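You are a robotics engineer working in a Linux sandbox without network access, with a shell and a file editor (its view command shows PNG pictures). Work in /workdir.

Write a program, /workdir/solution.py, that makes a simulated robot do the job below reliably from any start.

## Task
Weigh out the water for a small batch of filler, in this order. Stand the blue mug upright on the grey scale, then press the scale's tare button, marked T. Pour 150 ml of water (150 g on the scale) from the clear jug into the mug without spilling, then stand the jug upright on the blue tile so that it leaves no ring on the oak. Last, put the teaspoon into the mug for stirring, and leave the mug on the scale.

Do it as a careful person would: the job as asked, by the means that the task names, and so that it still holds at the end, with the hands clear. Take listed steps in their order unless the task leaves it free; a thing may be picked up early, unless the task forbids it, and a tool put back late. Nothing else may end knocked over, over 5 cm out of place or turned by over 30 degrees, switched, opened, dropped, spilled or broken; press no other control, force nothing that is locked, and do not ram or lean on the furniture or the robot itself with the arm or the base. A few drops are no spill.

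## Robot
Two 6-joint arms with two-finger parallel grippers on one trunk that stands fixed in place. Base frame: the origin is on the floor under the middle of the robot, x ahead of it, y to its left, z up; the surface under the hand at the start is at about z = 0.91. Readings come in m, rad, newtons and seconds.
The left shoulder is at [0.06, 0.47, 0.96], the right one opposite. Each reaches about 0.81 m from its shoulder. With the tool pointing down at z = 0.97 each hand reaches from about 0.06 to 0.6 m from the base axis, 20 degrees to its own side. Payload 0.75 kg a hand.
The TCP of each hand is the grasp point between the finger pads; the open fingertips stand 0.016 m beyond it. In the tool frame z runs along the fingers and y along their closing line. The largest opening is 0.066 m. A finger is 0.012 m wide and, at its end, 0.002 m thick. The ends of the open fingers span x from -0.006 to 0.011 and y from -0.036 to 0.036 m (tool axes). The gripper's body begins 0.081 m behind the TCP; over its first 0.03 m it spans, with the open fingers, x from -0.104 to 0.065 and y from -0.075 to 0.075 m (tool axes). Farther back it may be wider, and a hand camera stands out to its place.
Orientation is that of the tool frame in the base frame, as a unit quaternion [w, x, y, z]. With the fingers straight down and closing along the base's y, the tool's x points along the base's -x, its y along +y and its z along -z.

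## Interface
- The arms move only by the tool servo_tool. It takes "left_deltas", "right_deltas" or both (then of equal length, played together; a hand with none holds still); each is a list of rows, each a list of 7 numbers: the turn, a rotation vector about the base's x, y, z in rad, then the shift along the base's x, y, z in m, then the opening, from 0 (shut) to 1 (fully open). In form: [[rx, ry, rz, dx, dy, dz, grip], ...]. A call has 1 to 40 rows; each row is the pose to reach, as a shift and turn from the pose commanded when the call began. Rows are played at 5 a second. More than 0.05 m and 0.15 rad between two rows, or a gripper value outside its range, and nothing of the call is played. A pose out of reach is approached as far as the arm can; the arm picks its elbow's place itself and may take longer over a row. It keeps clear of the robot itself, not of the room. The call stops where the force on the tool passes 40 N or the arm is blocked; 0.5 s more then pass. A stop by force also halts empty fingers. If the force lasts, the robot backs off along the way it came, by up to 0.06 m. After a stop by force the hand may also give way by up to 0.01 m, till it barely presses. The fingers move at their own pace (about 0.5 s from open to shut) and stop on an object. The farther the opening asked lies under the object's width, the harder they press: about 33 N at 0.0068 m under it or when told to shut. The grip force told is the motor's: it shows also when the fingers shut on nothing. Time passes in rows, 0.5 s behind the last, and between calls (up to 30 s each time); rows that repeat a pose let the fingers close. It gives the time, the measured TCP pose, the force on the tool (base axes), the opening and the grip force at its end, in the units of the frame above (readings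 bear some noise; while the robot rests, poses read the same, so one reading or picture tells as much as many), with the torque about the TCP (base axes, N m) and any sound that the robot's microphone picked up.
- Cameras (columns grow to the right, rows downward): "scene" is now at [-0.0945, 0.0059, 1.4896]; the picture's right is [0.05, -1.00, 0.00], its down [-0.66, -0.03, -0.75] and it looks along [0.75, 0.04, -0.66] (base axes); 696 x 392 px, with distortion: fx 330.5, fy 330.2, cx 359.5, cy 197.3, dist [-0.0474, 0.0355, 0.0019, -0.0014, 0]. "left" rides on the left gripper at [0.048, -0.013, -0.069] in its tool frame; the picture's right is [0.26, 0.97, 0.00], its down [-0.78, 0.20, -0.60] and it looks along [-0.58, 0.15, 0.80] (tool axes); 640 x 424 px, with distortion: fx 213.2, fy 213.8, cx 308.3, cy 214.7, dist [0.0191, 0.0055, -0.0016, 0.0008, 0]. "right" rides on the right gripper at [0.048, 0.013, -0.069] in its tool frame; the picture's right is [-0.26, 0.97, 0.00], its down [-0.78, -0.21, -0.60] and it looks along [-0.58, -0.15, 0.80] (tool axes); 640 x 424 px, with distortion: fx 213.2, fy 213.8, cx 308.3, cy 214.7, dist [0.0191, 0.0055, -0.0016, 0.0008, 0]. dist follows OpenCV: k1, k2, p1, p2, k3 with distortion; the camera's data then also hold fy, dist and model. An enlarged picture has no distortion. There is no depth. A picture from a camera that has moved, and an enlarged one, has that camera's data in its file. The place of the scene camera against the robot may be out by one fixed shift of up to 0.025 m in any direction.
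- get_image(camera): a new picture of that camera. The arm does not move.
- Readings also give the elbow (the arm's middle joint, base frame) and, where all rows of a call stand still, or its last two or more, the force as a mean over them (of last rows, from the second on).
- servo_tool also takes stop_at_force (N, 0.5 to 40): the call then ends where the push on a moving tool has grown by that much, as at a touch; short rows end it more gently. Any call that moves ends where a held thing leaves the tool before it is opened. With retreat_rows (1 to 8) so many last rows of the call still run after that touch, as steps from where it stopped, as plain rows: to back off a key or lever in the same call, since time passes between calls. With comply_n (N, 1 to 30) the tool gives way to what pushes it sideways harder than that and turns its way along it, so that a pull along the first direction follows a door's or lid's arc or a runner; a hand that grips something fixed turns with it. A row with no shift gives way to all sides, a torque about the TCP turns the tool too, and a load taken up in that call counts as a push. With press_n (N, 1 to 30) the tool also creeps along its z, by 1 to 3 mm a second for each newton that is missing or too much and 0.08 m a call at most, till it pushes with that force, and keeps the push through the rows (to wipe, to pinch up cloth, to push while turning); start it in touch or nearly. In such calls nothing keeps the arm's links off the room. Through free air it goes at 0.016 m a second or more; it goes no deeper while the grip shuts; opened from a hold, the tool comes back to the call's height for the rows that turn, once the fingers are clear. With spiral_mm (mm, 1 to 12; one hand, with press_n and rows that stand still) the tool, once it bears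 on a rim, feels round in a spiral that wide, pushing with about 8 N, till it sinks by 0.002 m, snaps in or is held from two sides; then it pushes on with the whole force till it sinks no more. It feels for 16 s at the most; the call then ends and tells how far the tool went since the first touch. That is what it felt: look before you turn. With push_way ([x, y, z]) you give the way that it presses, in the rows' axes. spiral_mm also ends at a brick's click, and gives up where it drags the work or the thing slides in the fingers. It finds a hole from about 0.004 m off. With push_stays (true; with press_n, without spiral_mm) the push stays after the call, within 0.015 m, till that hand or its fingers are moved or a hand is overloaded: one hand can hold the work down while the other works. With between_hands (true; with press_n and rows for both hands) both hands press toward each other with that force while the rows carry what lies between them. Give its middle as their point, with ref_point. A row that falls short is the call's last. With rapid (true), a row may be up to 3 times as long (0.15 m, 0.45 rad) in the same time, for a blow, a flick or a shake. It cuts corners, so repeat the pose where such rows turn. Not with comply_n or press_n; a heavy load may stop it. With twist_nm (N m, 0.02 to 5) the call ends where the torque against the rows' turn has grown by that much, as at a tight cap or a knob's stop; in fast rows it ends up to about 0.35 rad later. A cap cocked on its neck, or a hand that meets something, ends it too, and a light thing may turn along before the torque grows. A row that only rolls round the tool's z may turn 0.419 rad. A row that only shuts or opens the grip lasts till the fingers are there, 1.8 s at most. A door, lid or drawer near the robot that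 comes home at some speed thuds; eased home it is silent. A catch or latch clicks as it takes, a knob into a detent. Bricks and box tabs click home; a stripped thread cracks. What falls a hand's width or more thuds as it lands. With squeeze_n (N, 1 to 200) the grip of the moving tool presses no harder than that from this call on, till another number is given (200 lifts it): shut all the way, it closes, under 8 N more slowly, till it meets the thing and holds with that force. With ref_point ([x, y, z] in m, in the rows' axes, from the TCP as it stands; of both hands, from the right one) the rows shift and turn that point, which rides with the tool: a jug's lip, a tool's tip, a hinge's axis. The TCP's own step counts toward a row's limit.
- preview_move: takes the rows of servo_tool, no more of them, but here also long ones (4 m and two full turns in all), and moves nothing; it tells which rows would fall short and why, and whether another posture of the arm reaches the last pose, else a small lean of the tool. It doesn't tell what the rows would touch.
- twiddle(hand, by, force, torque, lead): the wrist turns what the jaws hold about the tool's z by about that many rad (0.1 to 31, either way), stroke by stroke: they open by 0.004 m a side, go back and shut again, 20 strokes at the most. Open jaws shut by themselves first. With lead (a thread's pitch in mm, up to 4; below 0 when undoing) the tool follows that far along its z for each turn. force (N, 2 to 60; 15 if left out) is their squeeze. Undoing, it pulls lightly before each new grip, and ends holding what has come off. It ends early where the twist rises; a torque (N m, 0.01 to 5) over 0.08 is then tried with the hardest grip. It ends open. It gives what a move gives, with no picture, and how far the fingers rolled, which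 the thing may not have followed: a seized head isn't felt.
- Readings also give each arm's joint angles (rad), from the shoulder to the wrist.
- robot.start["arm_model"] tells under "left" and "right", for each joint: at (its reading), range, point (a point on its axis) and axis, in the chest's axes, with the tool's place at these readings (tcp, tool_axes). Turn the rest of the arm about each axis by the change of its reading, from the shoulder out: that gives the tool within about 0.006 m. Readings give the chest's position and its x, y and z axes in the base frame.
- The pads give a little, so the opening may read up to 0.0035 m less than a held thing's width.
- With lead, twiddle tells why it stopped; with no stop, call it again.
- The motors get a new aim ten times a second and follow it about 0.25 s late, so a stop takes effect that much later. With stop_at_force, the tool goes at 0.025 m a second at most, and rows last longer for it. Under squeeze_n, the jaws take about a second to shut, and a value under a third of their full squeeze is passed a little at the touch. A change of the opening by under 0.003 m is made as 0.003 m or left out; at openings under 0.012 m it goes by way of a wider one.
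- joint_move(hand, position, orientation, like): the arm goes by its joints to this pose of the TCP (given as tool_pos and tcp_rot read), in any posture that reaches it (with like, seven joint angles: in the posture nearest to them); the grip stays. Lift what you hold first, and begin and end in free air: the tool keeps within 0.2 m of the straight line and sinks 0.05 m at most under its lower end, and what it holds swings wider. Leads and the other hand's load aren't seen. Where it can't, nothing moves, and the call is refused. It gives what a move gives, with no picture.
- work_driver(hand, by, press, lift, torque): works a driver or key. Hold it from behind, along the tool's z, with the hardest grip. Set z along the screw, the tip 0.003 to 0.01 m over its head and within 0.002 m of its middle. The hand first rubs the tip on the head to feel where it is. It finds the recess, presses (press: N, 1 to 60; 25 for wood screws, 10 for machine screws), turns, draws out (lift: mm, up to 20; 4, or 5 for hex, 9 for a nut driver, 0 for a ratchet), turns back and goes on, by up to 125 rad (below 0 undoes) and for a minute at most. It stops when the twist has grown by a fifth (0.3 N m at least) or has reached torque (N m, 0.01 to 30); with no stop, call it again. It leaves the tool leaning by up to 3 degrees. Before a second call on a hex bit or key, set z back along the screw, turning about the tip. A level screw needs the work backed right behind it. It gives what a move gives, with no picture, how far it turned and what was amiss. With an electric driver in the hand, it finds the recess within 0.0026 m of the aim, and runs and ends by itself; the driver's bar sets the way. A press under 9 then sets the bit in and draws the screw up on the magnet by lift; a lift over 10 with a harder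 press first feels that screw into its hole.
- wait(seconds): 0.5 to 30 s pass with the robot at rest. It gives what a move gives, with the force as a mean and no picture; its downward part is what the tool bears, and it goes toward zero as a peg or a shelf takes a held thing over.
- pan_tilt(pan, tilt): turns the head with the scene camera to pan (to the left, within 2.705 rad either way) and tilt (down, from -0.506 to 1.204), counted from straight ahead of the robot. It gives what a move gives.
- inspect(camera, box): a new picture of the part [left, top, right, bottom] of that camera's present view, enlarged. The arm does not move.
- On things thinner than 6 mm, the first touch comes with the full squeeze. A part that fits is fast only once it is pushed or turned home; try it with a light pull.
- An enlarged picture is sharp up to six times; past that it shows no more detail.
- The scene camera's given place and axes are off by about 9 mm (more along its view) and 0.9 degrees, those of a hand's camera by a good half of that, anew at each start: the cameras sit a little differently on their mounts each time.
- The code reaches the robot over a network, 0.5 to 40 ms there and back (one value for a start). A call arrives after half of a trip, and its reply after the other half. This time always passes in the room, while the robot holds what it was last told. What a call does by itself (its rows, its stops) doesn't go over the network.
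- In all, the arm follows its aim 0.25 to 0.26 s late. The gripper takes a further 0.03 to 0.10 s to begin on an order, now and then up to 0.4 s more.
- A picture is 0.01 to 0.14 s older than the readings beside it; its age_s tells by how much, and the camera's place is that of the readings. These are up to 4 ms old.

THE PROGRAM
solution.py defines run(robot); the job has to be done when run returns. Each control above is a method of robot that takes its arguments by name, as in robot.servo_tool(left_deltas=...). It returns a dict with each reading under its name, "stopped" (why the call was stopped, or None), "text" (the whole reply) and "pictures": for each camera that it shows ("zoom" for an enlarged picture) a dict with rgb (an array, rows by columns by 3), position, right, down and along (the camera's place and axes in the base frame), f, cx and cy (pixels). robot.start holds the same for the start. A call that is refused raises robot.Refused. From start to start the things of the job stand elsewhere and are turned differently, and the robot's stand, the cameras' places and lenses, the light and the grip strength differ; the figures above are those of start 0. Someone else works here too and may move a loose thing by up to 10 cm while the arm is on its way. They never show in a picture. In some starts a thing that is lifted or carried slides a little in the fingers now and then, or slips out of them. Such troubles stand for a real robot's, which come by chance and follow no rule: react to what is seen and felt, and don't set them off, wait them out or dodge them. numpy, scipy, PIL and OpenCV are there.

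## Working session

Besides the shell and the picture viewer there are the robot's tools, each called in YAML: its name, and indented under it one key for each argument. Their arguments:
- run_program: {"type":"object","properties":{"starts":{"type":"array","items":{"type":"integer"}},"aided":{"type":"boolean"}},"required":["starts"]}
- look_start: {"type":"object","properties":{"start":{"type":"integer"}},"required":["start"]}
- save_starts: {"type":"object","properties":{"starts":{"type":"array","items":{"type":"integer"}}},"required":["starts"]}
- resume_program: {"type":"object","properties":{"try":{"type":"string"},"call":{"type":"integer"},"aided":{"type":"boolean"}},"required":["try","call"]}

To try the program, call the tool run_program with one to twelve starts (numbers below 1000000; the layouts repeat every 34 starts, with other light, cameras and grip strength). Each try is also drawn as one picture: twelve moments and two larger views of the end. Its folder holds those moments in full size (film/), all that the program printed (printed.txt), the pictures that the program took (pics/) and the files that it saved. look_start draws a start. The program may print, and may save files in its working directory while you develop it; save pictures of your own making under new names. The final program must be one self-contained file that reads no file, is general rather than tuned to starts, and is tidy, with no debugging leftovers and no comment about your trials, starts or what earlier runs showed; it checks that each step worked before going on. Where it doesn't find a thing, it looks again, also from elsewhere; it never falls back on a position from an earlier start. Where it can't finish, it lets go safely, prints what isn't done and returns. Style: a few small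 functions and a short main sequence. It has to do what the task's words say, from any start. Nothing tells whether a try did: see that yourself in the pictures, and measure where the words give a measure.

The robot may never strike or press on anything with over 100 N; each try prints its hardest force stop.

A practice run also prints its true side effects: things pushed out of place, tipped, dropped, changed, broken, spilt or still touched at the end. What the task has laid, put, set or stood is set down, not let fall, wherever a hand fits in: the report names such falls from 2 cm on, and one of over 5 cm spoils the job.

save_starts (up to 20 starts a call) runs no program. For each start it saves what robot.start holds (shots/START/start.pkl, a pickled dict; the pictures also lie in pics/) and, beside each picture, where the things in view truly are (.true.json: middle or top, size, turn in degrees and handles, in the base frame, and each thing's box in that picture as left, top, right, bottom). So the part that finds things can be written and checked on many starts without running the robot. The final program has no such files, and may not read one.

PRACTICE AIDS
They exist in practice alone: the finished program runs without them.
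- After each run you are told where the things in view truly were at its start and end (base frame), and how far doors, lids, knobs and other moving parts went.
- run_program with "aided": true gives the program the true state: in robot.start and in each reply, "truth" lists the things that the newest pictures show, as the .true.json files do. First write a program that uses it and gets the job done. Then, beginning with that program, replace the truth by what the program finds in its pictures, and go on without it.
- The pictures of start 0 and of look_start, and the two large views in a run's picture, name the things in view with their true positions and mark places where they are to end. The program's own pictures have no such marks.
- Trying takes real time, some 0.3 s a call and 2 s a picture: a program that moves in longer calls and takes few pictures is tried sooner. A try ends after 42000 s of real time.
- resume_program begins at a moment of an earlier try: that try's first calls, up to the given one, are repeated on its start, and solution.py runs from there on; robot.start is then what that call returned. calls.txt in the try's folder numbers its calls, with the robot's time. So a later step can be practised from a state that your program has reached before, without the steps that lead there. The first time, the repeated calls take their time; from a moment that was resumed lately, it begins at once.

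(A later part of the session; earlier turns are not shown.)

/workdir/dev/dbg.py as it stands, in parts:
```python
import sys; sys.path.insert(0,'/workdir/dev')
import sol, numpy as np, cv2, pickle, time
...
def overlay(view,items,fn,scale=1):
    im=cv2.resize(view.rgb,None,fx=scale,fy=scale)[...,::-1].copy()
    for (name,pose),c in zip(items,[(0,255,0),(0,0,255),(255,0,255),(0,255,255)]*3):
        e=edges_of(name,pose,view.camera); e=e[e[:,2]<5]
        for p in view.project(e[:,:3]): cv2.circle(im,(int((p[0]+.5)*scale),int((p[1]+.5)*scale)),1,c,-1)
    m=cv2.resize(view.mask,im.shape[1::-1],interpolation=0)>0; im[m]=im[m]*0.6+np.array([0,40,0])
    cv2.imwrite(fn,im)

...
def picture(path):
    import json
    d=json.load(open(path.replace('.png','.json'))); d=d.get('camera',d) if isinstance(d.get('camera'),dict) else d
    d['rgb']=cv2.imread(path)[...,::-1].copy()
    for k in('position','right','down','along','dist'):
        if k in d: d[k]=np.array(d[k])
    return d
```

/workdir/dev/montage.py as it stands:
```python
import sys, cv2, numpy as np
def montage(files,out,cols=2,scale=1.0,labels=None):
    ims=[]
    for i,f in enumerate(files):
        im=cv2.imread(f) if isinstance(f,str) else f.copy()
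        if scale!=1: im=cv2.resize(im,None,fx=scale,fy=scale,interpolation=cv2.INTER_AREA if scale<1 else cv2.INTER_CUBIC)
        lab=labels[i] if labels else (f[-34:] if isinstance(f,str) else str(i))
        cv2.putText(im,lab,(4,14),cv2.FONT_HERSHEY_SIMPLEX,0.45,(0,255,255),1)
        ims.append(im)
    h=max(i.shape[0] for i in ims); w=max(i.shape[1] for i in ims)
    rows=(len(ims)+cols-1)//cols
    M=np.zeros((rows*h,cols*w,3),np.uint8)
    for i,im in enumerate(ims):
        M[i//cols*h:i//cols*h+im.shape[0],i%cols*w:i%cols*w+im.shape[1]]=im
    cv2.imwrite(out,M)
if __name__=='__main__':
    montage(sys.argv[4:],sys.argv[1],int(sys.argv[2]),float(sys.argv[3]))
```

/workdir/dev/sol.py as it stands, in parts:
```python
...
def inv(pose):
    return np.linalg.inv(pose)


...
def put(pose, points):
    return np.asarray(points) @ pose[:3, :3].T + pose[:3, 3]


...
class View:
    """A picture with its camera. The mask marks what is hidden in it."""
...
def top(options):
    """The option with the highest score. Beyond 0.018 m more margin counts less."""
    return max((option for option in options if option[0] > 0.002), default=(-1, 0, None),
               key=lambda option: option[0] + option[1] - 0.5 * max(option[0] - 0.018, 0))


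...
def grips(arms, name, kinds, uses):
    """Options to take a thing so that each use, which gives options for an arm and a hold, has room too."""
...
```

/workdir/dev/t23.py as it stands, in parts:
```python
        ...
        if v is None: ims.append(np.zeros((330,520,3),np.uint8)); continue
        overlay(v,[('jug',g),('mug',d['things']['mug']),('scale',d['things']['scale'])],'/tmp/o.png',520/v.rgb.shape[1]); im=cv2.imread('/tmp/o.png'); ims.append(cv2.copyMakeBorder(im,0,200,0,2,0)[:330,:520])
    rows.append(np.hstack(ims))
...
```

resume_program:
  try: "028_start34"
  call: 105
  aided: true

```text
start 34: the program ran to its end; ended at 532 s after 389 calls; force stops 0; side effects: none; picture: runs/031_start34/film.png
truly, at the start (base frame, m): mug middle [0.447, -0.3, 0.957], turned 163.0 degrees; batch scale middle [0.541, -0.045, 0.919], turned 100.0 degrees; gauging jug middle [0.391, 0.188, 0.97], turned -172.0 degrees; navy wall tile middle [0.629, 0.229, 0.914], turned 17.0 degrees; teaspoon middle [0.321, -0.019, 0.917], turned 156.0 degrees
truly, at the end (base frame, m): mug middle [0.511, -0.054, 0.975], turned 180.0 degrees; batch scale middle [0.541, -0.045, 0.919], turned 100.0 degrees; batch scale tare button middle [0.616, 0.024, 0.929], slid to -0.0 (shut 0.0, open 0.002); gauging jug middle [0.613, 0.238, 0.978], turned 160.0 degrees; navy wall tile middle [0.629, 0.229, 0.914], turned 17.0 degrees; teaspoon middle [0.529, 0.004, 0.935], turned -173.0 degrees
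truly, parts that move: batch scale tare button slides from 0 (shut) to 2 (open) mm: -0 at the start, -0 to -0 on the way, -0 at the end
Trying to put the teaspoon into the mug: the spoon has slipped out of the right hand.
Trying to put the teaspoon into the mug: there is no way to reach into the mug.
left [] 148
```

```bash
cd /workdir; grep -E "H\[|track|>>|==|STOP|heard|search" runs/031_start34/log.txt | awk '/STEP put the tea/{p=1} p' | cut -c1-190; echo; grep -E "H\[|track|>>|==|STOP|heard" runs/031_start34/log.txt | head -24 | cut -c1-190
```

```text
   == STEP put the teaspoon into the mug wall 2134 cpu 18
   >> weigh
   >> post_lookout
   >> take spoon
315 servo_tool t318.7 r n3 p[355.8 -34.9 945.3] F[-1.1 -2.3 -7.8] w7.3 H[38  1  4] t1 f929
316 servo_tool t319.4 r n1 p[353.5 -36.2 942.2] F[14.5 24.2  0.9] w7.3 H[38  0  4] t1 f925
317 servo_tool t320.1 r n1 p[355.3 -38.  947.5] F[ 4.3  3.  -6.7] w7.3 H[38  1  3] t1 f930
   -- track 2 (339 1 930 y155 t1) ERR [ 2.8 -2.7 -2.2] yaw 155 tilt 1
321 servo_tool t326.2 r n30 p[ 401.1   41.1 1068.2] F[-2.  -1.8 -2.9] w0.0 H[110 -44 114] t176 f907 STOP stopped in row 18 (right hand): the held thing left the tool; the commanded pose is n
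   >> recover
   >> release
   >> weigh
   >> post_lookout
   -- search spoon (367 114 910 y-163 t0)
   >> take spoon
366 servo_tool t383.5 l n3 p[377.6  95.5 942.6] F[-0.7  0.8 -9.6] w6.2 H[-21  -2   8] t177 f923
367 servo_tool t384.2 l n1 p[377.9  93.7 948. ] F[-1.8  3.3 -9.7] w6.2 H[-21  -3   8] t177 f928
   -- track 116 (401 120 906 y-156 t65) ERR [ 23.2   4.6 -30.9] yaw -162 tilt 176
371 servo_tool t386.4 l n3 p[377.5  94.8 968.9] F[ -1.4   1.5 -10.2] w6.2 H[-22  -2   8] t177 f949
   -- track 6 (403 122 924 y-156 t66) ERR [ 25.7   7.5 -35.2] yaw -162 tilt 176
375 servo_tool t388.6 l n3 p[377.4  94.9 989.5] F[ -1.1   1.7 -11.3] w6.2 H[-22  -3   8] t177 f970
   -- track 7 (404 122 947 y-155 t64) ERR [ 27.7   7.7 -31.5] yaw -162 tilt 177
   >> recover
   >> put_back
   -- track 2 (405 122 948 y-155 t64) ERR [ 28.2   8.9 -30.6] yaw -162 tilt 177
382 servo_tool t392.2 l n3 p[ 378.4   94.4 1014.3] F[ -6.9   9.4 -10.7] w6.2 H[-22  -3   7] t176 f994
   -- track 2 (407 122 974 y-153 t64) ERR [ 29.8   8.7 -29. ] yaw -162 tilt 176
386 servo_tool t394.4 l n2 p[ 378.5   94.1 1032.6] F[-14.4  19.  -11.4] w6.2 H[-22  -3   8] t176 f1012
387 servo_tool t395.1 l n1 p[ 377.3   93.9 1033.2] F[-9.2 13.6 -6.8] w6.2 H[-22  -3   8] t176 f1012
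388 servo_tool t395.8 l n1 p[ 377.    92.9 1029.7] F[-1.9  3.4  3. ] w6.2 H[-21  -3   8] t177 f1010
   -- track 7 (407 121 987 y-151 t67) ERR [ 31.4   8.4 -30.7] yaw -162 tilt 177
   >> set_down
392 servo_tool t402.1 l n22 p[365.   74.4 939.6] F[11.6 -9.5  2.4] w6.2 H[-22  -5   6] t132 f899
393 servo_tool t402.8 l n1 p[362.6  76.8 935. ] F[ 25.1 -19.3  -3.2] w6.2 H[-21  -5   9] t138 f898
394 servo_tool t403.7 l n1 p[366.3  76.8 944.7] F[-0.7 -0.3 -4.2] w6.2 H[-21  -5   9] t140 f909
395 servo_tool t404.7 l n1 p[362.5  80.  934.5] F[ 29.5 -20.2  -4.1] w6.2 H[-21  -5   9] t139 f898
396 servo_tool t405.4 l n1 p[363.9  77.5 942.8] F[-4.8  3.8 -6.8] w6.2 H[-21  -4   9] t140 f907
397 servo_tool t406.1 l n1 p[364.8  76.  947.5] F[ 3.8 -1.3  3. ] w6.2 H[-21  -4   9] t140 f912
   -- track 23 (356 104 911 y-161 t16) ERR [ -7.8  10.7 -43.8] yaw -146 tilt 140
401 servo_tool t408.7 l n5 p[371.4  71.5 961.9] F[ 4.1 -4.   3.6] w6.2 H[-22  -5   8] t129 f922
402 servo_tool t409.5 l n1 p[367.1  76.5 941.1] F[-9.9  5.8  2.7] w6.2 H[-23  -5   8] t127 f901
403 servo_tool t410.2 l n1 p[368.6  74.5 947.5] F[-23.2  15.1   1.6] w6.2 H[-22  -5   8] t127 f907
404 servo_tool t410.9 l n1 p[369.5  73.9 949.3] F[-25.9  16.4   2.8] w6.2 H[-21  -5   8] t127 f909
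405 servo_tool t411.6 l n1 p[369.4  74.2 947.7] F[ 5.5 -3.5  4.8] w6.2 H[-22  -5   8] t127 f907
406 servo_tool t412.4 l n1 p[369.4  74.3 947.4] F[13.6 -9.9 -1.6] w6.2 H[-22  -4   8] t127 f907
407 servo_tool t413.9 l n5 p[369.   75.4 940.7] F[ 2.6 -1.8  6.5] w6.2 H[-22  -5   8] t127 f900
408 servo_tool t414.6 l n1 p[368.9  75.4 940.8] F[-24.4  16.9   3. ] w6.2 H[-22  -5   8] t127 f900
409 servo_tool t415.3 l n1 p[370.9  73.9 940.3] F[-26.6  16.9   2.1] w6.2 H[-21  -5   8] t127 f900
410 servo_tool t416.1 l n1 p[367.8  76.9 941.3] F[ 29.  -20.1  -0.1] w6.2 H[-22  -5   8] t127 f901
411 servo_tool t416.8 l n1 p[367.8  73.3 948.5] F[-25.8  18.4   2.8] w6.2 H[-22  -5   8] t128 f908
412 servo_tool t417.5 l n1 p[369.5  73.6 942.9] F[-26.1  17.6   2.4] w6.2 H[-22  -5   8] t127 f902
413 servo_tool t418.2 l n1 p[370.6  73.7 939.3] F[-25.3  15.1   6.4] w6.2 H[-22  -5   9] t128 f899
414 servo_tool t418.9 l n1 p[370.8  73.6 939.2] F[ 9.1 -6.9 10.8] w6.2 H[-22  -6   9] t128 f899
415 servo_tool t419.7 l n1 p[370.6  74.1 939.2] F[ 22.3 -15.1  13.6] w6.2 H[-22  -5   9] t128 f899
   >> release
   >> weigh
   >> post_lookout
   >> take spoon
463 servo_tool t483.3 l n3 p[371.3  71.7 940.9] F[-0.7  2.8 -9.3] w6.7 H[-29  -3   9] t17 f920
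464 servo_tool t484.0 l n1 p[371.5  70.8 945.5] F[-0.3  2.3 -9.7] w6.7 H[-29  -3   9] t18 f925
   -- track 21 (370 91 920 y-162 t7) ERR [ 10.9   2.9 -10.4] yaw -162 tilt 18
468 servo_tool t486.0 l n2 p[371.   69.9 958.1] F[ -1.    1.8 -10.3] w6.7 H[-29  -3   8] t18 f937
   -- track 6 (373 90 928 y-162 t10) ERR [ 14.6   2.8 -15.2] yaw -162 tilt 18
472 servo_tool t493.1 l n27 p[ 509.4  -44.6 1156.1] F[ 0.6 -3.7  6.4] w6.7 H[-34  -8  11] t77 f1050
473 servo_tool t493.8 l n1 p[ 511.5  -45.8 1148.1] F[-0.7 -4.   4.9] w6.7 H[-34  -8  11] t77 f1042
   -- track 10 (552 -34 1128 y69 t90) ERR [ 12.5 -11.1  16.8] yaw 141 tilt 77
479 servo_tool t496.9 l n1 p[ 506.4  -46.5 1130.9] F[ 13.2 -22.4   1.1] w6.7 H[-33  -8  12] t76 f1025
480 servo_tool t497.6 l n1 p[ 502.6  -41.6 1142.8] F[ 14.2 -21.2   0.7] w6.7 H[-34  -9  11] t77 f1037
481 servo_tool t500.9 l n14 p[ 493.2  -43.9 1047.4] F[ 2.3 -1.6  7.6] w1.4 H[-23  -8  -4] t96 f966
482 servo_tool t501.6 l n1 p[ 498.4  -43.3 1035.3] F[-12.3  12.3   6.8] w1.7 H[-15  -7 -13] t93 f983
483 servo_tool t502.4 l n1 p[ 501.6  -42.2 1035.1] F[-13.3  11.7   9.1] w1.4 H[-15  -7 -13] t93 f983
484 servo_tool t503.1 l n1 p[ 503.4  -41.7 1035. ] F[-1.  -4.3 11.4] w1.4 H[-15  -8 -13] t93 f983
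   >> release
   >> weigh
   >> post_lookout

   == STEP pour the water wall 10 cpu 0
   >> take jug
126 servo_tool t162.9 l n2 p[ 361.9  174.3 1014.7] F[ -0.1  -2.8 -11.3] w4.8 H[-7  5 41] t2 f930
127 servo_tool t163.6 l n1 p[ 362.   174.5 1022.2] F[  0.3  -0.1 -13.6] w4.8 H[-7  5 41] t2 f937
128 servo_tool t164.3 l n1 p[ 358.2  177.3 1017.3] F[  9.6 -16.1  -3.2] w4.8 H[-7  5 41] t1 f933
   -- track 7 (424 212 934 y-173 t4) ERR [-1.4 -0.   0.6] yaw -171 tilt 1
   >> post_lookout
135 servo_tool t176.6 l n2 p[ 382.8  160.6 1026.6] F[-9.4 13.7 -6.1] w4.8 H[-6  6 41] t2 f941
136 servo_tool t177.5 l n2 p[ 406.7  146.4 1029.6] F[-10.   13.1  -5.4] w4.8 H[-5  5 40] t2 f944
137 servo_tool t178.4 l n2 p[ 430.7  131.6 1032.8] F[-11.3  12.7  -5.7] w4.8 H[-6  5 41] t3 f947
138 servo_tool t179.3 l n2 p[ 456.8  114.7 1035.9] F[-13.   13.3  -7.2] w4.8 H[-5  6 40] t3 f950
139 servo_tool t180.4 l n2 p[ 483.6  100.8 1042.4] F[-14.2  13.3  -6.5] w4.8 H[-4  5 41] t4 f956
140 servo_tool t181.3 l n2 p[ 509.8   86.8 1047.2] F[-15.4  14.6  -6.4] w4.8 H[-4  4 39] t4 f961
141 servo_tool t182.2 l n2 p[ 535.1   71.5 1049.9] F[-18.4  15.1  -9.5] w4.8 H[-4  4 39] t5 f964
142 servo_tool t183.2 l n2 p[ 560.6   56.6 1053.6] F[-20.9  16.3 -10.2] w4.8 H[-4  3 39] t5 f968
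143 servo_tool t183.9 l n1 p[ 561.    55.8 1053.8] F[-21.2  15.  -11.2] w4.8 H[-3  3 38] t5 f968
144 servo_tool t184.6 l n1 p[ 563.3   58.  1043.8] F[-20.1  16.6  -9.9] w4.8 H[-3  2 38] t3 f958
145 servo_tool t185.3 l n1 p[ 562.4   55.  1042.6] F[-20.7  17.8 -10.6] w4.8 H[-4  3 38] t3 f958
   -- track 9 (619 40 964 y135 t3) ERR [-1.6  0.4  0.6] yaw 136 tilt 3
151 servo_tool t188.9 l n2 p[ 560.1   53.8 1045.4] F[-13.5  12.8 -12.2] w4.8 H[-3  3 39] t5 f958
152 servo_tool t189.8 l n2 p[ 556.6   52.5 1052.8] F[-10.9  10.4 -11.9] w4.8 H[-2  2 39] t10 f963
153 servo_tool t190.8 l n2 p[ 553.6   51.5 1054.9] F[ -6.6   7.9 -11. ] w4.8 H[-2  2 40] t14 f962
154 servo_tool t191.8 l n2 p[ 550.4   48.7 1058.4] F[ 12.1 -11.9   1.9] w4.8 H[-2  2 40] t19 f964
155 servo_tool t192.7 l n2 p[ 549.6   46.4 1062.9] F[ 13.9 -13.3   4. ] w4.8 H[-1  2 40] t24 f969
```

View /workdir/runs/031_start34/film.png

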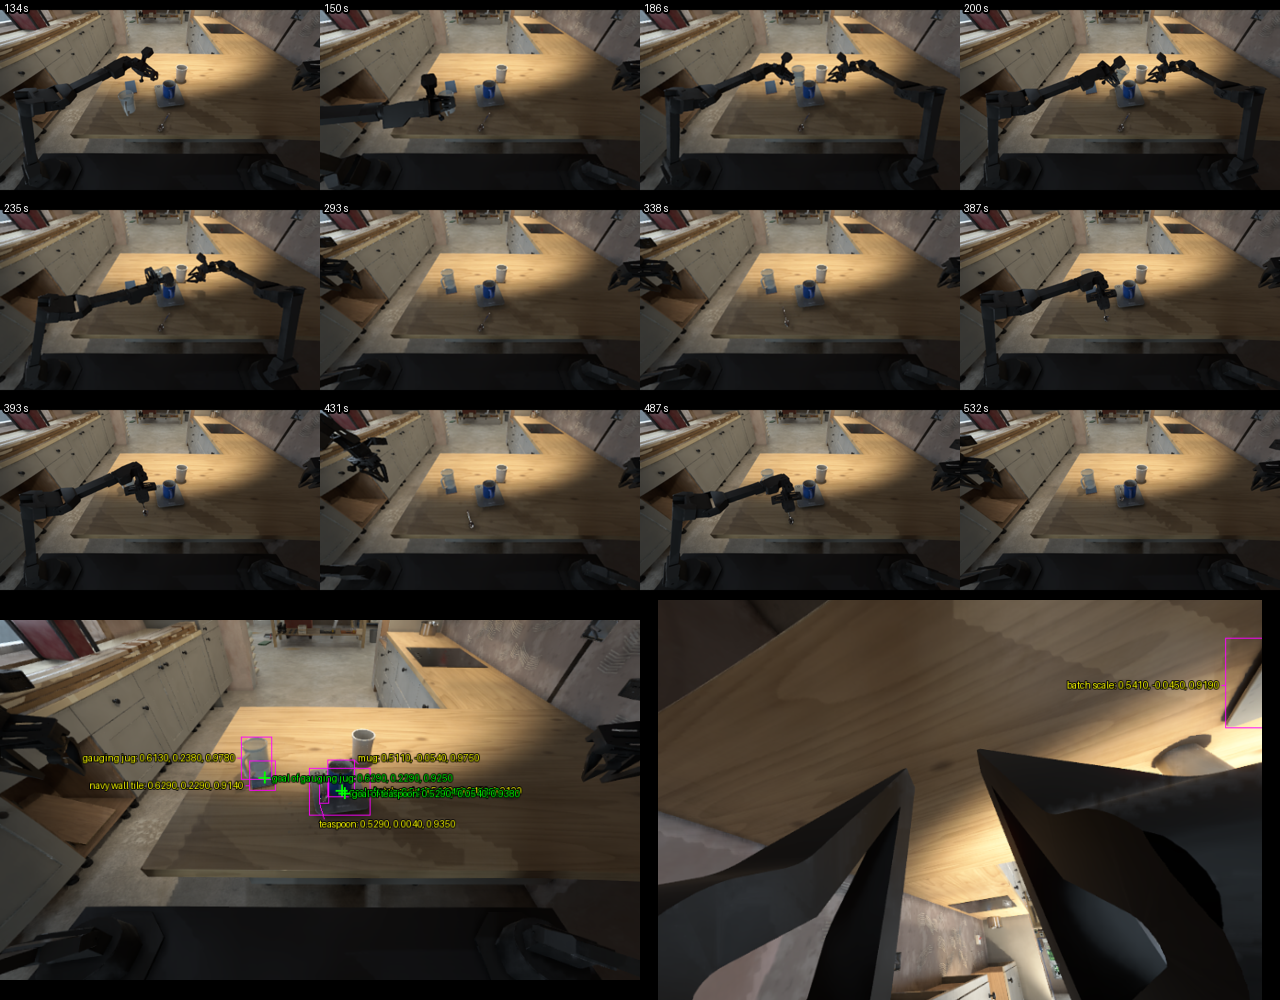

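```bash
cd /workdir; ls runs/031_start34/pics | grep png | tail -75 | tr '\n' ' '; grep -n -A14 "^367 servo" runs/031_start34/log.txt | cut -c1-150 | head -14;  grep -n -A9 "^464 servo" runs/031_start34/log.txt | cut -c1-150; grep -n -A16 "^473 servo" runs/031_start34/log.txt | cut -c1-150
```

```text
352_scene.png 359_zoom.png 360_zoom.png 361_zoom.png 362_zoom.png 363_zoom.png 364_zoom.png 365_zoom.png 367_left.png 368_zoom.png 370_zoom.png 371_zoom.png 373_zoom.png 374_zoom.png 375_zoom.png 381_zoom.png 382_left.png 387_zoom.png 388_left.png 398_zoom.png 399_left.png 403_left.png 404_zoom.png 405_scene.png 407_left.png 408_zoom.png 409_scene.png 411_left.png 412_zoom.png 413_scene.png 414_left.png 415_zoom.png 416_scene.png 418_left.png 419_zoom.png 420_scene.png 424_left.png 425_zoom.png 426_scene.png 433_left.png 434_zoom.png 435_scene.png 459_zoom.png 460_zoom.png 461_zoom.png 462_zoom.png 463_zoom.png 464_zoom.png 465_zoom.png 466_zoom.png 468_left.png 469_zoom.png 472_zoom.png 473_zoom.png 479_zoom.png 480_left.png 487_zoom.png 488_left.png 498_zoom.png 499_left.png 503_left.png 504_zoom.png 505_scene.png 507_left.png 508_zoom.png 509_scene.png 512_zoom.png 513_left.png 514_left.png 515_zoom.png 516_scene.png 526_zoom.png 527_zoom.png 531_left.png 532_zoom.png 425:367 servo_tool t384.2 l n1 p[377.9  93.7 948. ] F[-1.8  3.3 -9.7] w6.2 H[-21  -3   8] t177 f928
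426-368 get_image left
427-   -- register  n15 [ 0.5 -2.   1.2  2.5  0.2  0.1]
428-369 inspect scene
429-   -- register ['spoon'] n23 [ -1.4  -2.3   1.7   2.3  12.  -25.1]
430-   -- register ['spoon'] n23 [ -1.   -2.1   1.8 -60.4 246.6 -24.8]
431-   -- register ['spoon'] n22 [  -0.7   -2.     1.7 -130.4  481.6  -24.4]
432-   -- register ['spoon'] n38 [   9.     0.9   -5.4   36.6 -342.3   -2.5]
433-370 get_image scene
434-   -- track 116 (401 120 906 y-156 t65) ERR [ 23.2   4.6 -30.9] yaw -162 tilt 176
435-371 servo_tool t386.4 l n3 p[377.5  94.8 968.9] F[ -1.4   1.5 -10.2] w6.2 H[-22  -2   8] t177 f949
436-372 get_image left
437-   -- register  n21 [ 0.7 -1.3  1.  -0.3  1.4  0.3]
438-373 inspect scene
602:464 servo_tool t484.0 l n1 p[371.5  70.8 945.5] F[-0.3  2.3 -9.7] w6.7 H[-29  -3   9] t18 f925
603-465 get_image left
604-   -- register  n14 [ 0.5 -0.9  0.7  0.7  1.7  2. ]
605-466 inspect scene
606-   -- register ['spoon'] n32 [   8.8    1.8   -5.7   -8.4 -135.8   38.7]
607-   -- register ['spoon'] n30 [  9.5   2.1  -5.6 -76.7  89.7  33.4]
608-   -- register ['spoon'] n31 [   9.9    2.2   -5.6 -137.7  322.2   29.6]
609-   -- register ['spoon'] n25 [   7.1    3.6    4.   -19.4 -144.8   94.4]
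610-467 get_image scene
611-   -- track 21 (370 91 920 y-162 t7) ERR [ 10.9   2.9 -10.4] yaw -162 tilt 18
623:473 servo_tool t493.8 l n1 p[ 511.5  -45.8 1148.1] F[-0.7 -4.   4.9] w6.7 H[-34  -8  11] t77 f1042
624-474 inspect scene
625-475 get_image left
626-   -- register  n16 [ 2.1  2.9  1.  -4.6 -1.1  5.1]
627-   -- match mug 0.54
628-   -- match mug None
629-476 get_image left
630-   -- register  n16 [ 2.6  2.1  1.7 -4.5 -1.   4.5]
631-477 inspect scene
632-   -- register ['spoon'] n23 [  0.8   1.    1.8 -78.1 -80.8 -58.2]
633-   -- register ['spoon'] n21 [ -1.    2.6  -6.6 -33.3  47.2 -89.5]
634-   -- register ['spoon'] n24 [  -1.1    2.5   -6.1 -198.7 -127.9  -98.8]
635-   -- register ['spoon'] n15 [  1.1  -1.3  13.5  46.5  -7.6 -47.7]
636-478 get_image scene
637-   -- track 10 (552 -34 1128 y69 t90) ERR [ 12.5 -11.1  16.8] yaw 141 tilt 77
638-479 servo_tool t496.9 l n1 p[ 506.4  -46.5 1130.9] F[ 13.2 -22.4   1.1] w6.7 H[-33  -8  12] t76 f1025
639-480 servo_tool t497.6 l n1 p[ 502.6  -41.6 1142.8] F[ 14.2 -21.2   0.7] w6.7 H[-34  -9  11] t77 f1037
```

```bash
cd /workdir; python - <<'E'
import sys; sys.path.insert(0,'dev')
from montage import montage
p='runs/031_start34/pics/'
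montage([p+f for f in ['381_zoom.png','388_left.png','403_left.png','404_zoom.png','503_left.png','504_zoom.png','514_left.png','515_zoom.png']],'pics/m.png',2,0.9)
E
```

```text
(no output)
```

View /workdir/pics/m.png

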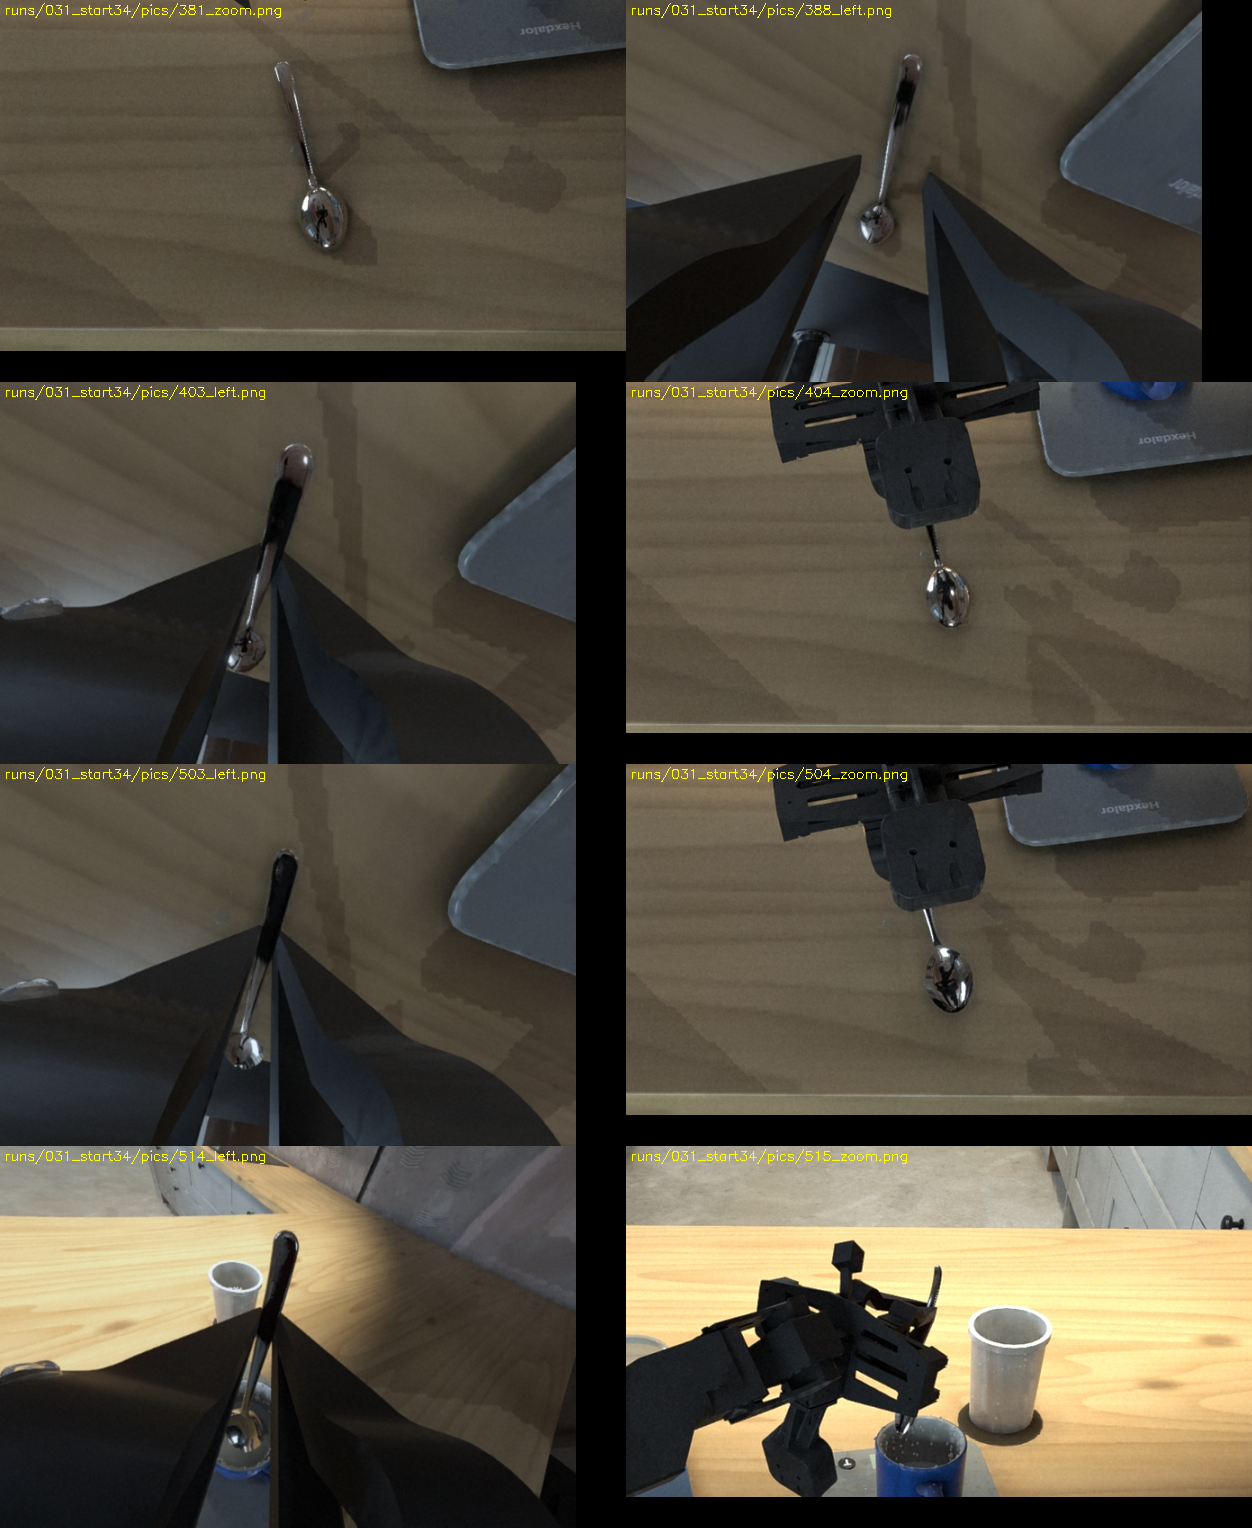

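```bash
cd /workdir; for r in runs/022* runs/024* runs/027* runs/028*; do awk -v r=$r '/STEP put the tea/{p=1} p && /-- register \[.spoon/{if(!n){f=$0; sub(/.*spoon.\] /,"",f)}; n++} p && /-- track/{e=$0; sub(/.*ERR/,"",e); printf "%s | %s | ERR %s\n", substr(r,6), f, e; n=0} p && /STOP/{print "   STOP", $1, $3, $6,$7,$8}' $r/log.txt; done | tr -s ' ' | cut -c1-130
```

```text
022_start0 | n34 [ 1.3 1.2 0.3 -23.8 -10.8 -4. ] | ERR [ 0.6 -2.2 0.2] yaw 155 tilt 1
022_start0 | n28 [ 4.2 1. -0.3 30.3 -6.2 121.1] | ERR [ 0.1 -2.6 0.9] yaw -152 tilt 78
022_start10 | n36 [ -0.5 -4.7 -1.2 13.3 114.3 -0.4] | ERR [-3. -1.3 -5. ] yaw 167 tilt 10
022_start10 | n25 [ 6.6 2.4 -4. 36.3 121.6 89. ] | ERR [ 9.6 2.3 -4.2] yaw -136 tilt 85
022_start3 | n21 [ 1.7 -0. -0.3 -86.5 108.5 3.8] | ERR [-1.8 -1.8 -1.3] yaw -54 tilt 1
 STOP 351 t318.6 p[ 317.3 -80.4
024_start2 | n35 [ 4.5 1. -4.7 -43.6 34.9 -17.6] | ERR [-0.4 -1.3 -5.2] yaw -68 tilt 0
024_start2 | n36 [ 0.2 2.1 5.9 -29.4 -14.4 -1. ] | ERR [-0.4 -2.7 0.3] yaw 114 tilt 86
024_start3 | n23 [ 0. -0.2 -2.5 -97.8 90.6 -7.4] | ERR [-0.3 -0.6 0.7] yaw -54 tilt 0
024_start3 | n30 [-1. -0.5 0.4 23.8 32.3 80.4] | ERR [-1.8 -2. 2.5] yaw -162 tilt 82
024_start5 | n25 [ 2.5 -3.8 1.7 120.6 142.3 -10.3] | ERR [-1.3 -2.6 -0.1] yaw 52 tilt 3
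024_start5 | n39 [ 2.7 -2.1 4.7 2.8 -30.4 162.9] | ERR [-4.6 -1.2 2.5] yaw -114 tilt 84
024_start6 | n37 [ 0.9 0.8 -0.8 14.7 49.1 -24.7] | ERR [ 1.5 -0.9 -2.9] yaw 75 tilt 2
024_start6 | n26 [ 2.7 -1.5 2.2 -38.9 20.7 -77.1] | ERR [ 2.6 -1.1 -1.4] yaw 180 tilt 83
024_start7 | n47 [ 2. 0.6 -3.6 -24.2 151.5 -14.2] | ERR [ 2.6 0.4 -3. ] yaw 97 tilt 1
024_start7 | n49 [ 2.9 1.3 -0.9 -8.9 6.4 215.8] | ERR [ 0.9 -1.7 0.4] yaw -133 tilt 89
027_start10 | n43 [ 3.9 0.3 -1.8 -19.5 -60.8 -5.2] | ERR [ 5.8 -1.5 -4.5] yaw 175 tilt 1
027_start10 | n34 [ 4.7 -1.7 -5.2 42.7 95.5 11. ] | ERR [ 2.9 -0.6 0.8] yaw 152 tilt 73
027_start11 | n37 [ 3.6 1.4 -2.4 -62. 80.1 -10.5] | ERR [ 2.5 -2.7 -3.3] yaw 124 tilt 0
027_start11 | n30 [ 1.4 -1.1 2.7 -19.5 -15.4 132. ] | ERR [-8.8 -2.1 6.6] yaw 56 tilt 105
027_start12 | n38 [ 2.8 1.1 -2.8 -40.5 77.9 -25.9] | ERR [ 2. -2.8 -2.8] yaw 117 tilt 0
027_start12 | n40 [ 1. -4. -3.9 -33.7 3.4 135. ] | ERR [-1.8 -0.9 1.7] yaw -122 tilt 83
027_start13 | n35 [ 4. -0.8 -0.6 -72.9 97.7 -32.2] | ERR [ 2.8 -5.1 -5.6] yaw 113 tilt 1
027_start13 | n48 [ 2. 0.1 -0.3 -138.3 34.5 93.8] | ERR [-3.4 -1.3 1.3] yaw -92 tilt 83
027_start4 | n55 [ 0.9 2.3 1. -61.6 165.2 -24.7] | ERR [-1.8 0.2 0. ] yaw -69 tilt 2
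027_start4 | n35 [ 3.5 -3.2 0.9 4.6 -13.5 -129.9] | ERR [-3.7 -0.3 0.8] yaw -59 tilt 105
027_start8 | n39 [ 1.4 0.1 -0.5 53.8 131.8 -0.5] | ERR [-2.4 -2. -0.8] yaw 76 tilt 3
027_start8 | n49 [ -0.8 -3.5 6.8 -27.1 -19.5 175.5] | ERR [ 0.4 -1.9 -0.1] yaw 34 tilt 97
027_start8 | n41 [ 0.3 1.2 -0.7 -5.1 17.4 -24.2] | ERR [ 0.6 -1.4 1.1] yaw 24 tilt 93
027_start8 | n49 [ 0.3 4.5 1.1 -20.8 87.6 14.7] | ERR [-4.1 -1.6 2.8] yaw 76 tilt 5
027_start8 | n35 [ -4.1 -5.2 -1.1 27.3 50.4 -14.1] | ERR [-1.3 -2.1 -1. ] yaw 74 tilt 2
027_start8 | n20 [ -1.2 -3.1 -0.1 -50.9 -8.5 13.1] | ERR [ 4.6 2.8 -4.9] yaw 2 tilt 92
027_start9 | n37 [ 1.9 2.4 3.5 -110.9 -0.5 -5.9] | ERR [ 0. -3.5 -1.3] yaw 146 tilt 5
027_start9 | n27 [ -1.5 1.5 -2.2 -45.6 -54.5 -13.7] | ERR [-0.3 0.5 3.4] yaw 156 tilt 73
028_start1 | n43 [ 1.6 -0.3 0. 99.4 53.6 64.6] | ERR [ 3.2 -0.6 -3.1] yaw -124 tilt 0
028_start1 | n25 [ 2.5 3.7 -3. 71.9 172.6 17.2] | ERR [1.6 0.2 3.1] yaw 176 tilt 80
028_start14 | n44 [ 3.9 -1.5 0.1 71.9 106.2 36. ] | ERR [ 2.3 -1.3 -3. ] yaw -96 tilt 1
028_start14 | n40 [ 1. -0.9 2.2 114.9 -13.9 -41.4] | ERR [-0.3 -2.9 1.4] yaw -53 tilt 100
028_start15 | n31 [ 2.1 -1.2 2.7 -27.6 168.5 -65.4] | ERR [-3. -4.1 -1.4] yaw 83 tilt 6
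028_start15 | n43 [ 1.2 -2.6 -2.8 -47.8 6.5 113. ] | ERR [-1.3 -1.2 0.6] yaw -46 tilt 89
028_start16 | n38 [ -0. 2.4 -0.3 12.3 69.2 -27.2] | ERR [ 0.9 -4.2 -1.8] yaw 72 tilt 2
028_start16 | n28 [ 4.9 3. 2.1 -20.9 -3.7 12.3] | ERR [10. -1.1 -4.1] yaw -22 tilt 92
028_start17 | n47 [ 2.1 -2.8 3.9 60.8 55.8 10.4] | ERR [-2.1 -3. -0.3] yaw -101 tilt 2
028_start17 | n39 [ 0.9 5.3 2.7 -43.5 30.7 0.4] | ERR [-4. -2.5 4.4] yaw -151 tilt 88
028_start18 | n22 [ 1.5 -2.7 -3.1 97.6 188.4 9.2] | ERR [-2.8 -4.6 -8.9] yaw 56 tilt 1
028_start18 | n54 [ -1.2 1.4 -3.2 144.3 86.5 72.2] | ERR [-0.5 -0.5 0.5] yaw 117 tilt 68
 STOP 337 t311.7 p[ 334.9 -378.4
 STOP 365 t335.0 p[ 334. -372.3
028_start19 | n34 [ -2. 3.1 1.3 89.6 138.3 47.8] | ERR [ 2.3 -7.3 -4.2] yaw 96 tilt 4
028_start19 | n55 [ 0.5 -1.7 3.5 -81.7 6.8 58.6] | ERR [ 1.6 -2.8 -0.9] yaw -92 tilt 86
```

```bash
cd /workdir; cat > dev/t40.py <<'E'
import sys; sys.path.insert(0,'/workdir/dev')
import dbg, pickle, glob, os
from sol import *
from montage import montage
data=[]
for r in sorted(glob.glob('runs/02[2478]_*'))+['runs/031_start34']:
    f=r+'/ck_add_spoon.pkl'
    if not os.path.exists(f): continue
    t,_,n=pickle.load(open(f,'rb'))
    if 'spoon' not in t.things: print(r,'no spoon'); continue
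    plan=top(grips(t.arms,'spoon',['stem'],[dips]))[2]
    if not plan: continue
    arm,grasp,_=plan
    fs=sorted(glob.glob(r+'/pics/*.png')); kinds=[x[:-4].split('_')[-1] for x in fs]
    tr=[fs[i] for i in range(len(fs)-2) if kinds[i] in('left','right') and kinds[i+1:i+3]==['zoom','scene']][-2:]
    g=inv(grasp); print(r,arm.side,[x.split('/')[-1] for x in tr],'bowl',1000*put(g,[.048,0,.009]))
    for x in tr:
        if arm.side in x: data.append((x,arm.mount,g))
pickle.dump(data,open('dev/spoons.pkl','wb'))
ims=[]
for x,m,g in data:
    v=View(dbg.picture(x)); v.camera=m
    dbg.overlay(v,[('spoon',g)],'/tmp/o.png'); ims.append(cv2.imread('/tmp/o.png')[0:400,230:410])
montage(ims,'pics/m.png',12,0.75,[d[0][5:8]+'_'+d[0].split('start')[1].split('/')[0] for d in data])
E
python dev/t40.py
```

```text
runs/022_start0 right ['327_right.png', '335_right.png'] bowl [78.  -0.  -5.1]
runs/022_start10 left ['340_right.png', '347_right.png'] bowl [78.  -0.  -5.1]
runs/022_start3 right ['314_left.png', '375_right.png'] bowl [-75.5   0.    8.1]
runs/024_start2 left ['344_left.png', '353_left.png'] bowl [-75.7   0.   21.4]
runs/024_start3 right ['379_right.png', '385_right.png'] bowl [-75.5   0.    8.1]
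runs/024_start5 right ['376_right.png', '383_right.png'] bowl [-75.7   0.   21.4]
runs/024_start6 left ['407_left.png', '415_left.png'] bowl [-75.7   0.   21.4]
runs/024_start7 right ['303_right.png', '310_right.png'] bowl [-73.1   0.   36.8]
runs/027_start10 left ['353_left.png', '360_left.png'] bowl [78.  -0.  -5.1]
runs/027_start11 right ['399_right.png', '407_right.png'] bowl [-73.1   0.   36.8]
runs/027_start12 right ['385_right.png', '392_right.png'] bowl [-75.7   0.   21.4]
runs/027_start13 right ['378_right.png', '386_right.png'] bowl [-75.7   0.   21.4]
runs/027_start4 left ['468_left.png', '475_left.png'] bowl [-75.7   0.   21.4]
runs/027_start8 right ['478_right.png', '485_right.png'] bowl [-75.7   0.   21.4]
runs/027_start9 left ['455_left.png', '462_left.png'] bowl [78.  -0.  -5.1]
runs/028_start1 right ['371_right.png', '379_right.png'] bowl [-75.5   0.    8.1]
runs/028_start14 left ['338_left.png', '345_left.png'] bowl [-67.5   0.   51.4]
runs/028_start15 right ['379_right.png', '387_right.png'] bowl [-75.7   0.   21.4]
runs/028_start16 right ['347_right.png', '357_right.png'] bowl [-75.7   0.   21.4]
runs/028_start17 right ['382_right.png', '389_right.png'] bowl [-75.7   0.   21.4]
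runs/028_start18 left ['338_left.png', '345_left.png'] bowl [78.  -0.  -5.1]
runs/028_start19 right ['423_right.png', '432_right.png'] bowl [-75.7   0.   21.4]
runs/031_start34 right ['507_left.png', '514_left.png'] bowl [78.  -0.  -5.1]
```

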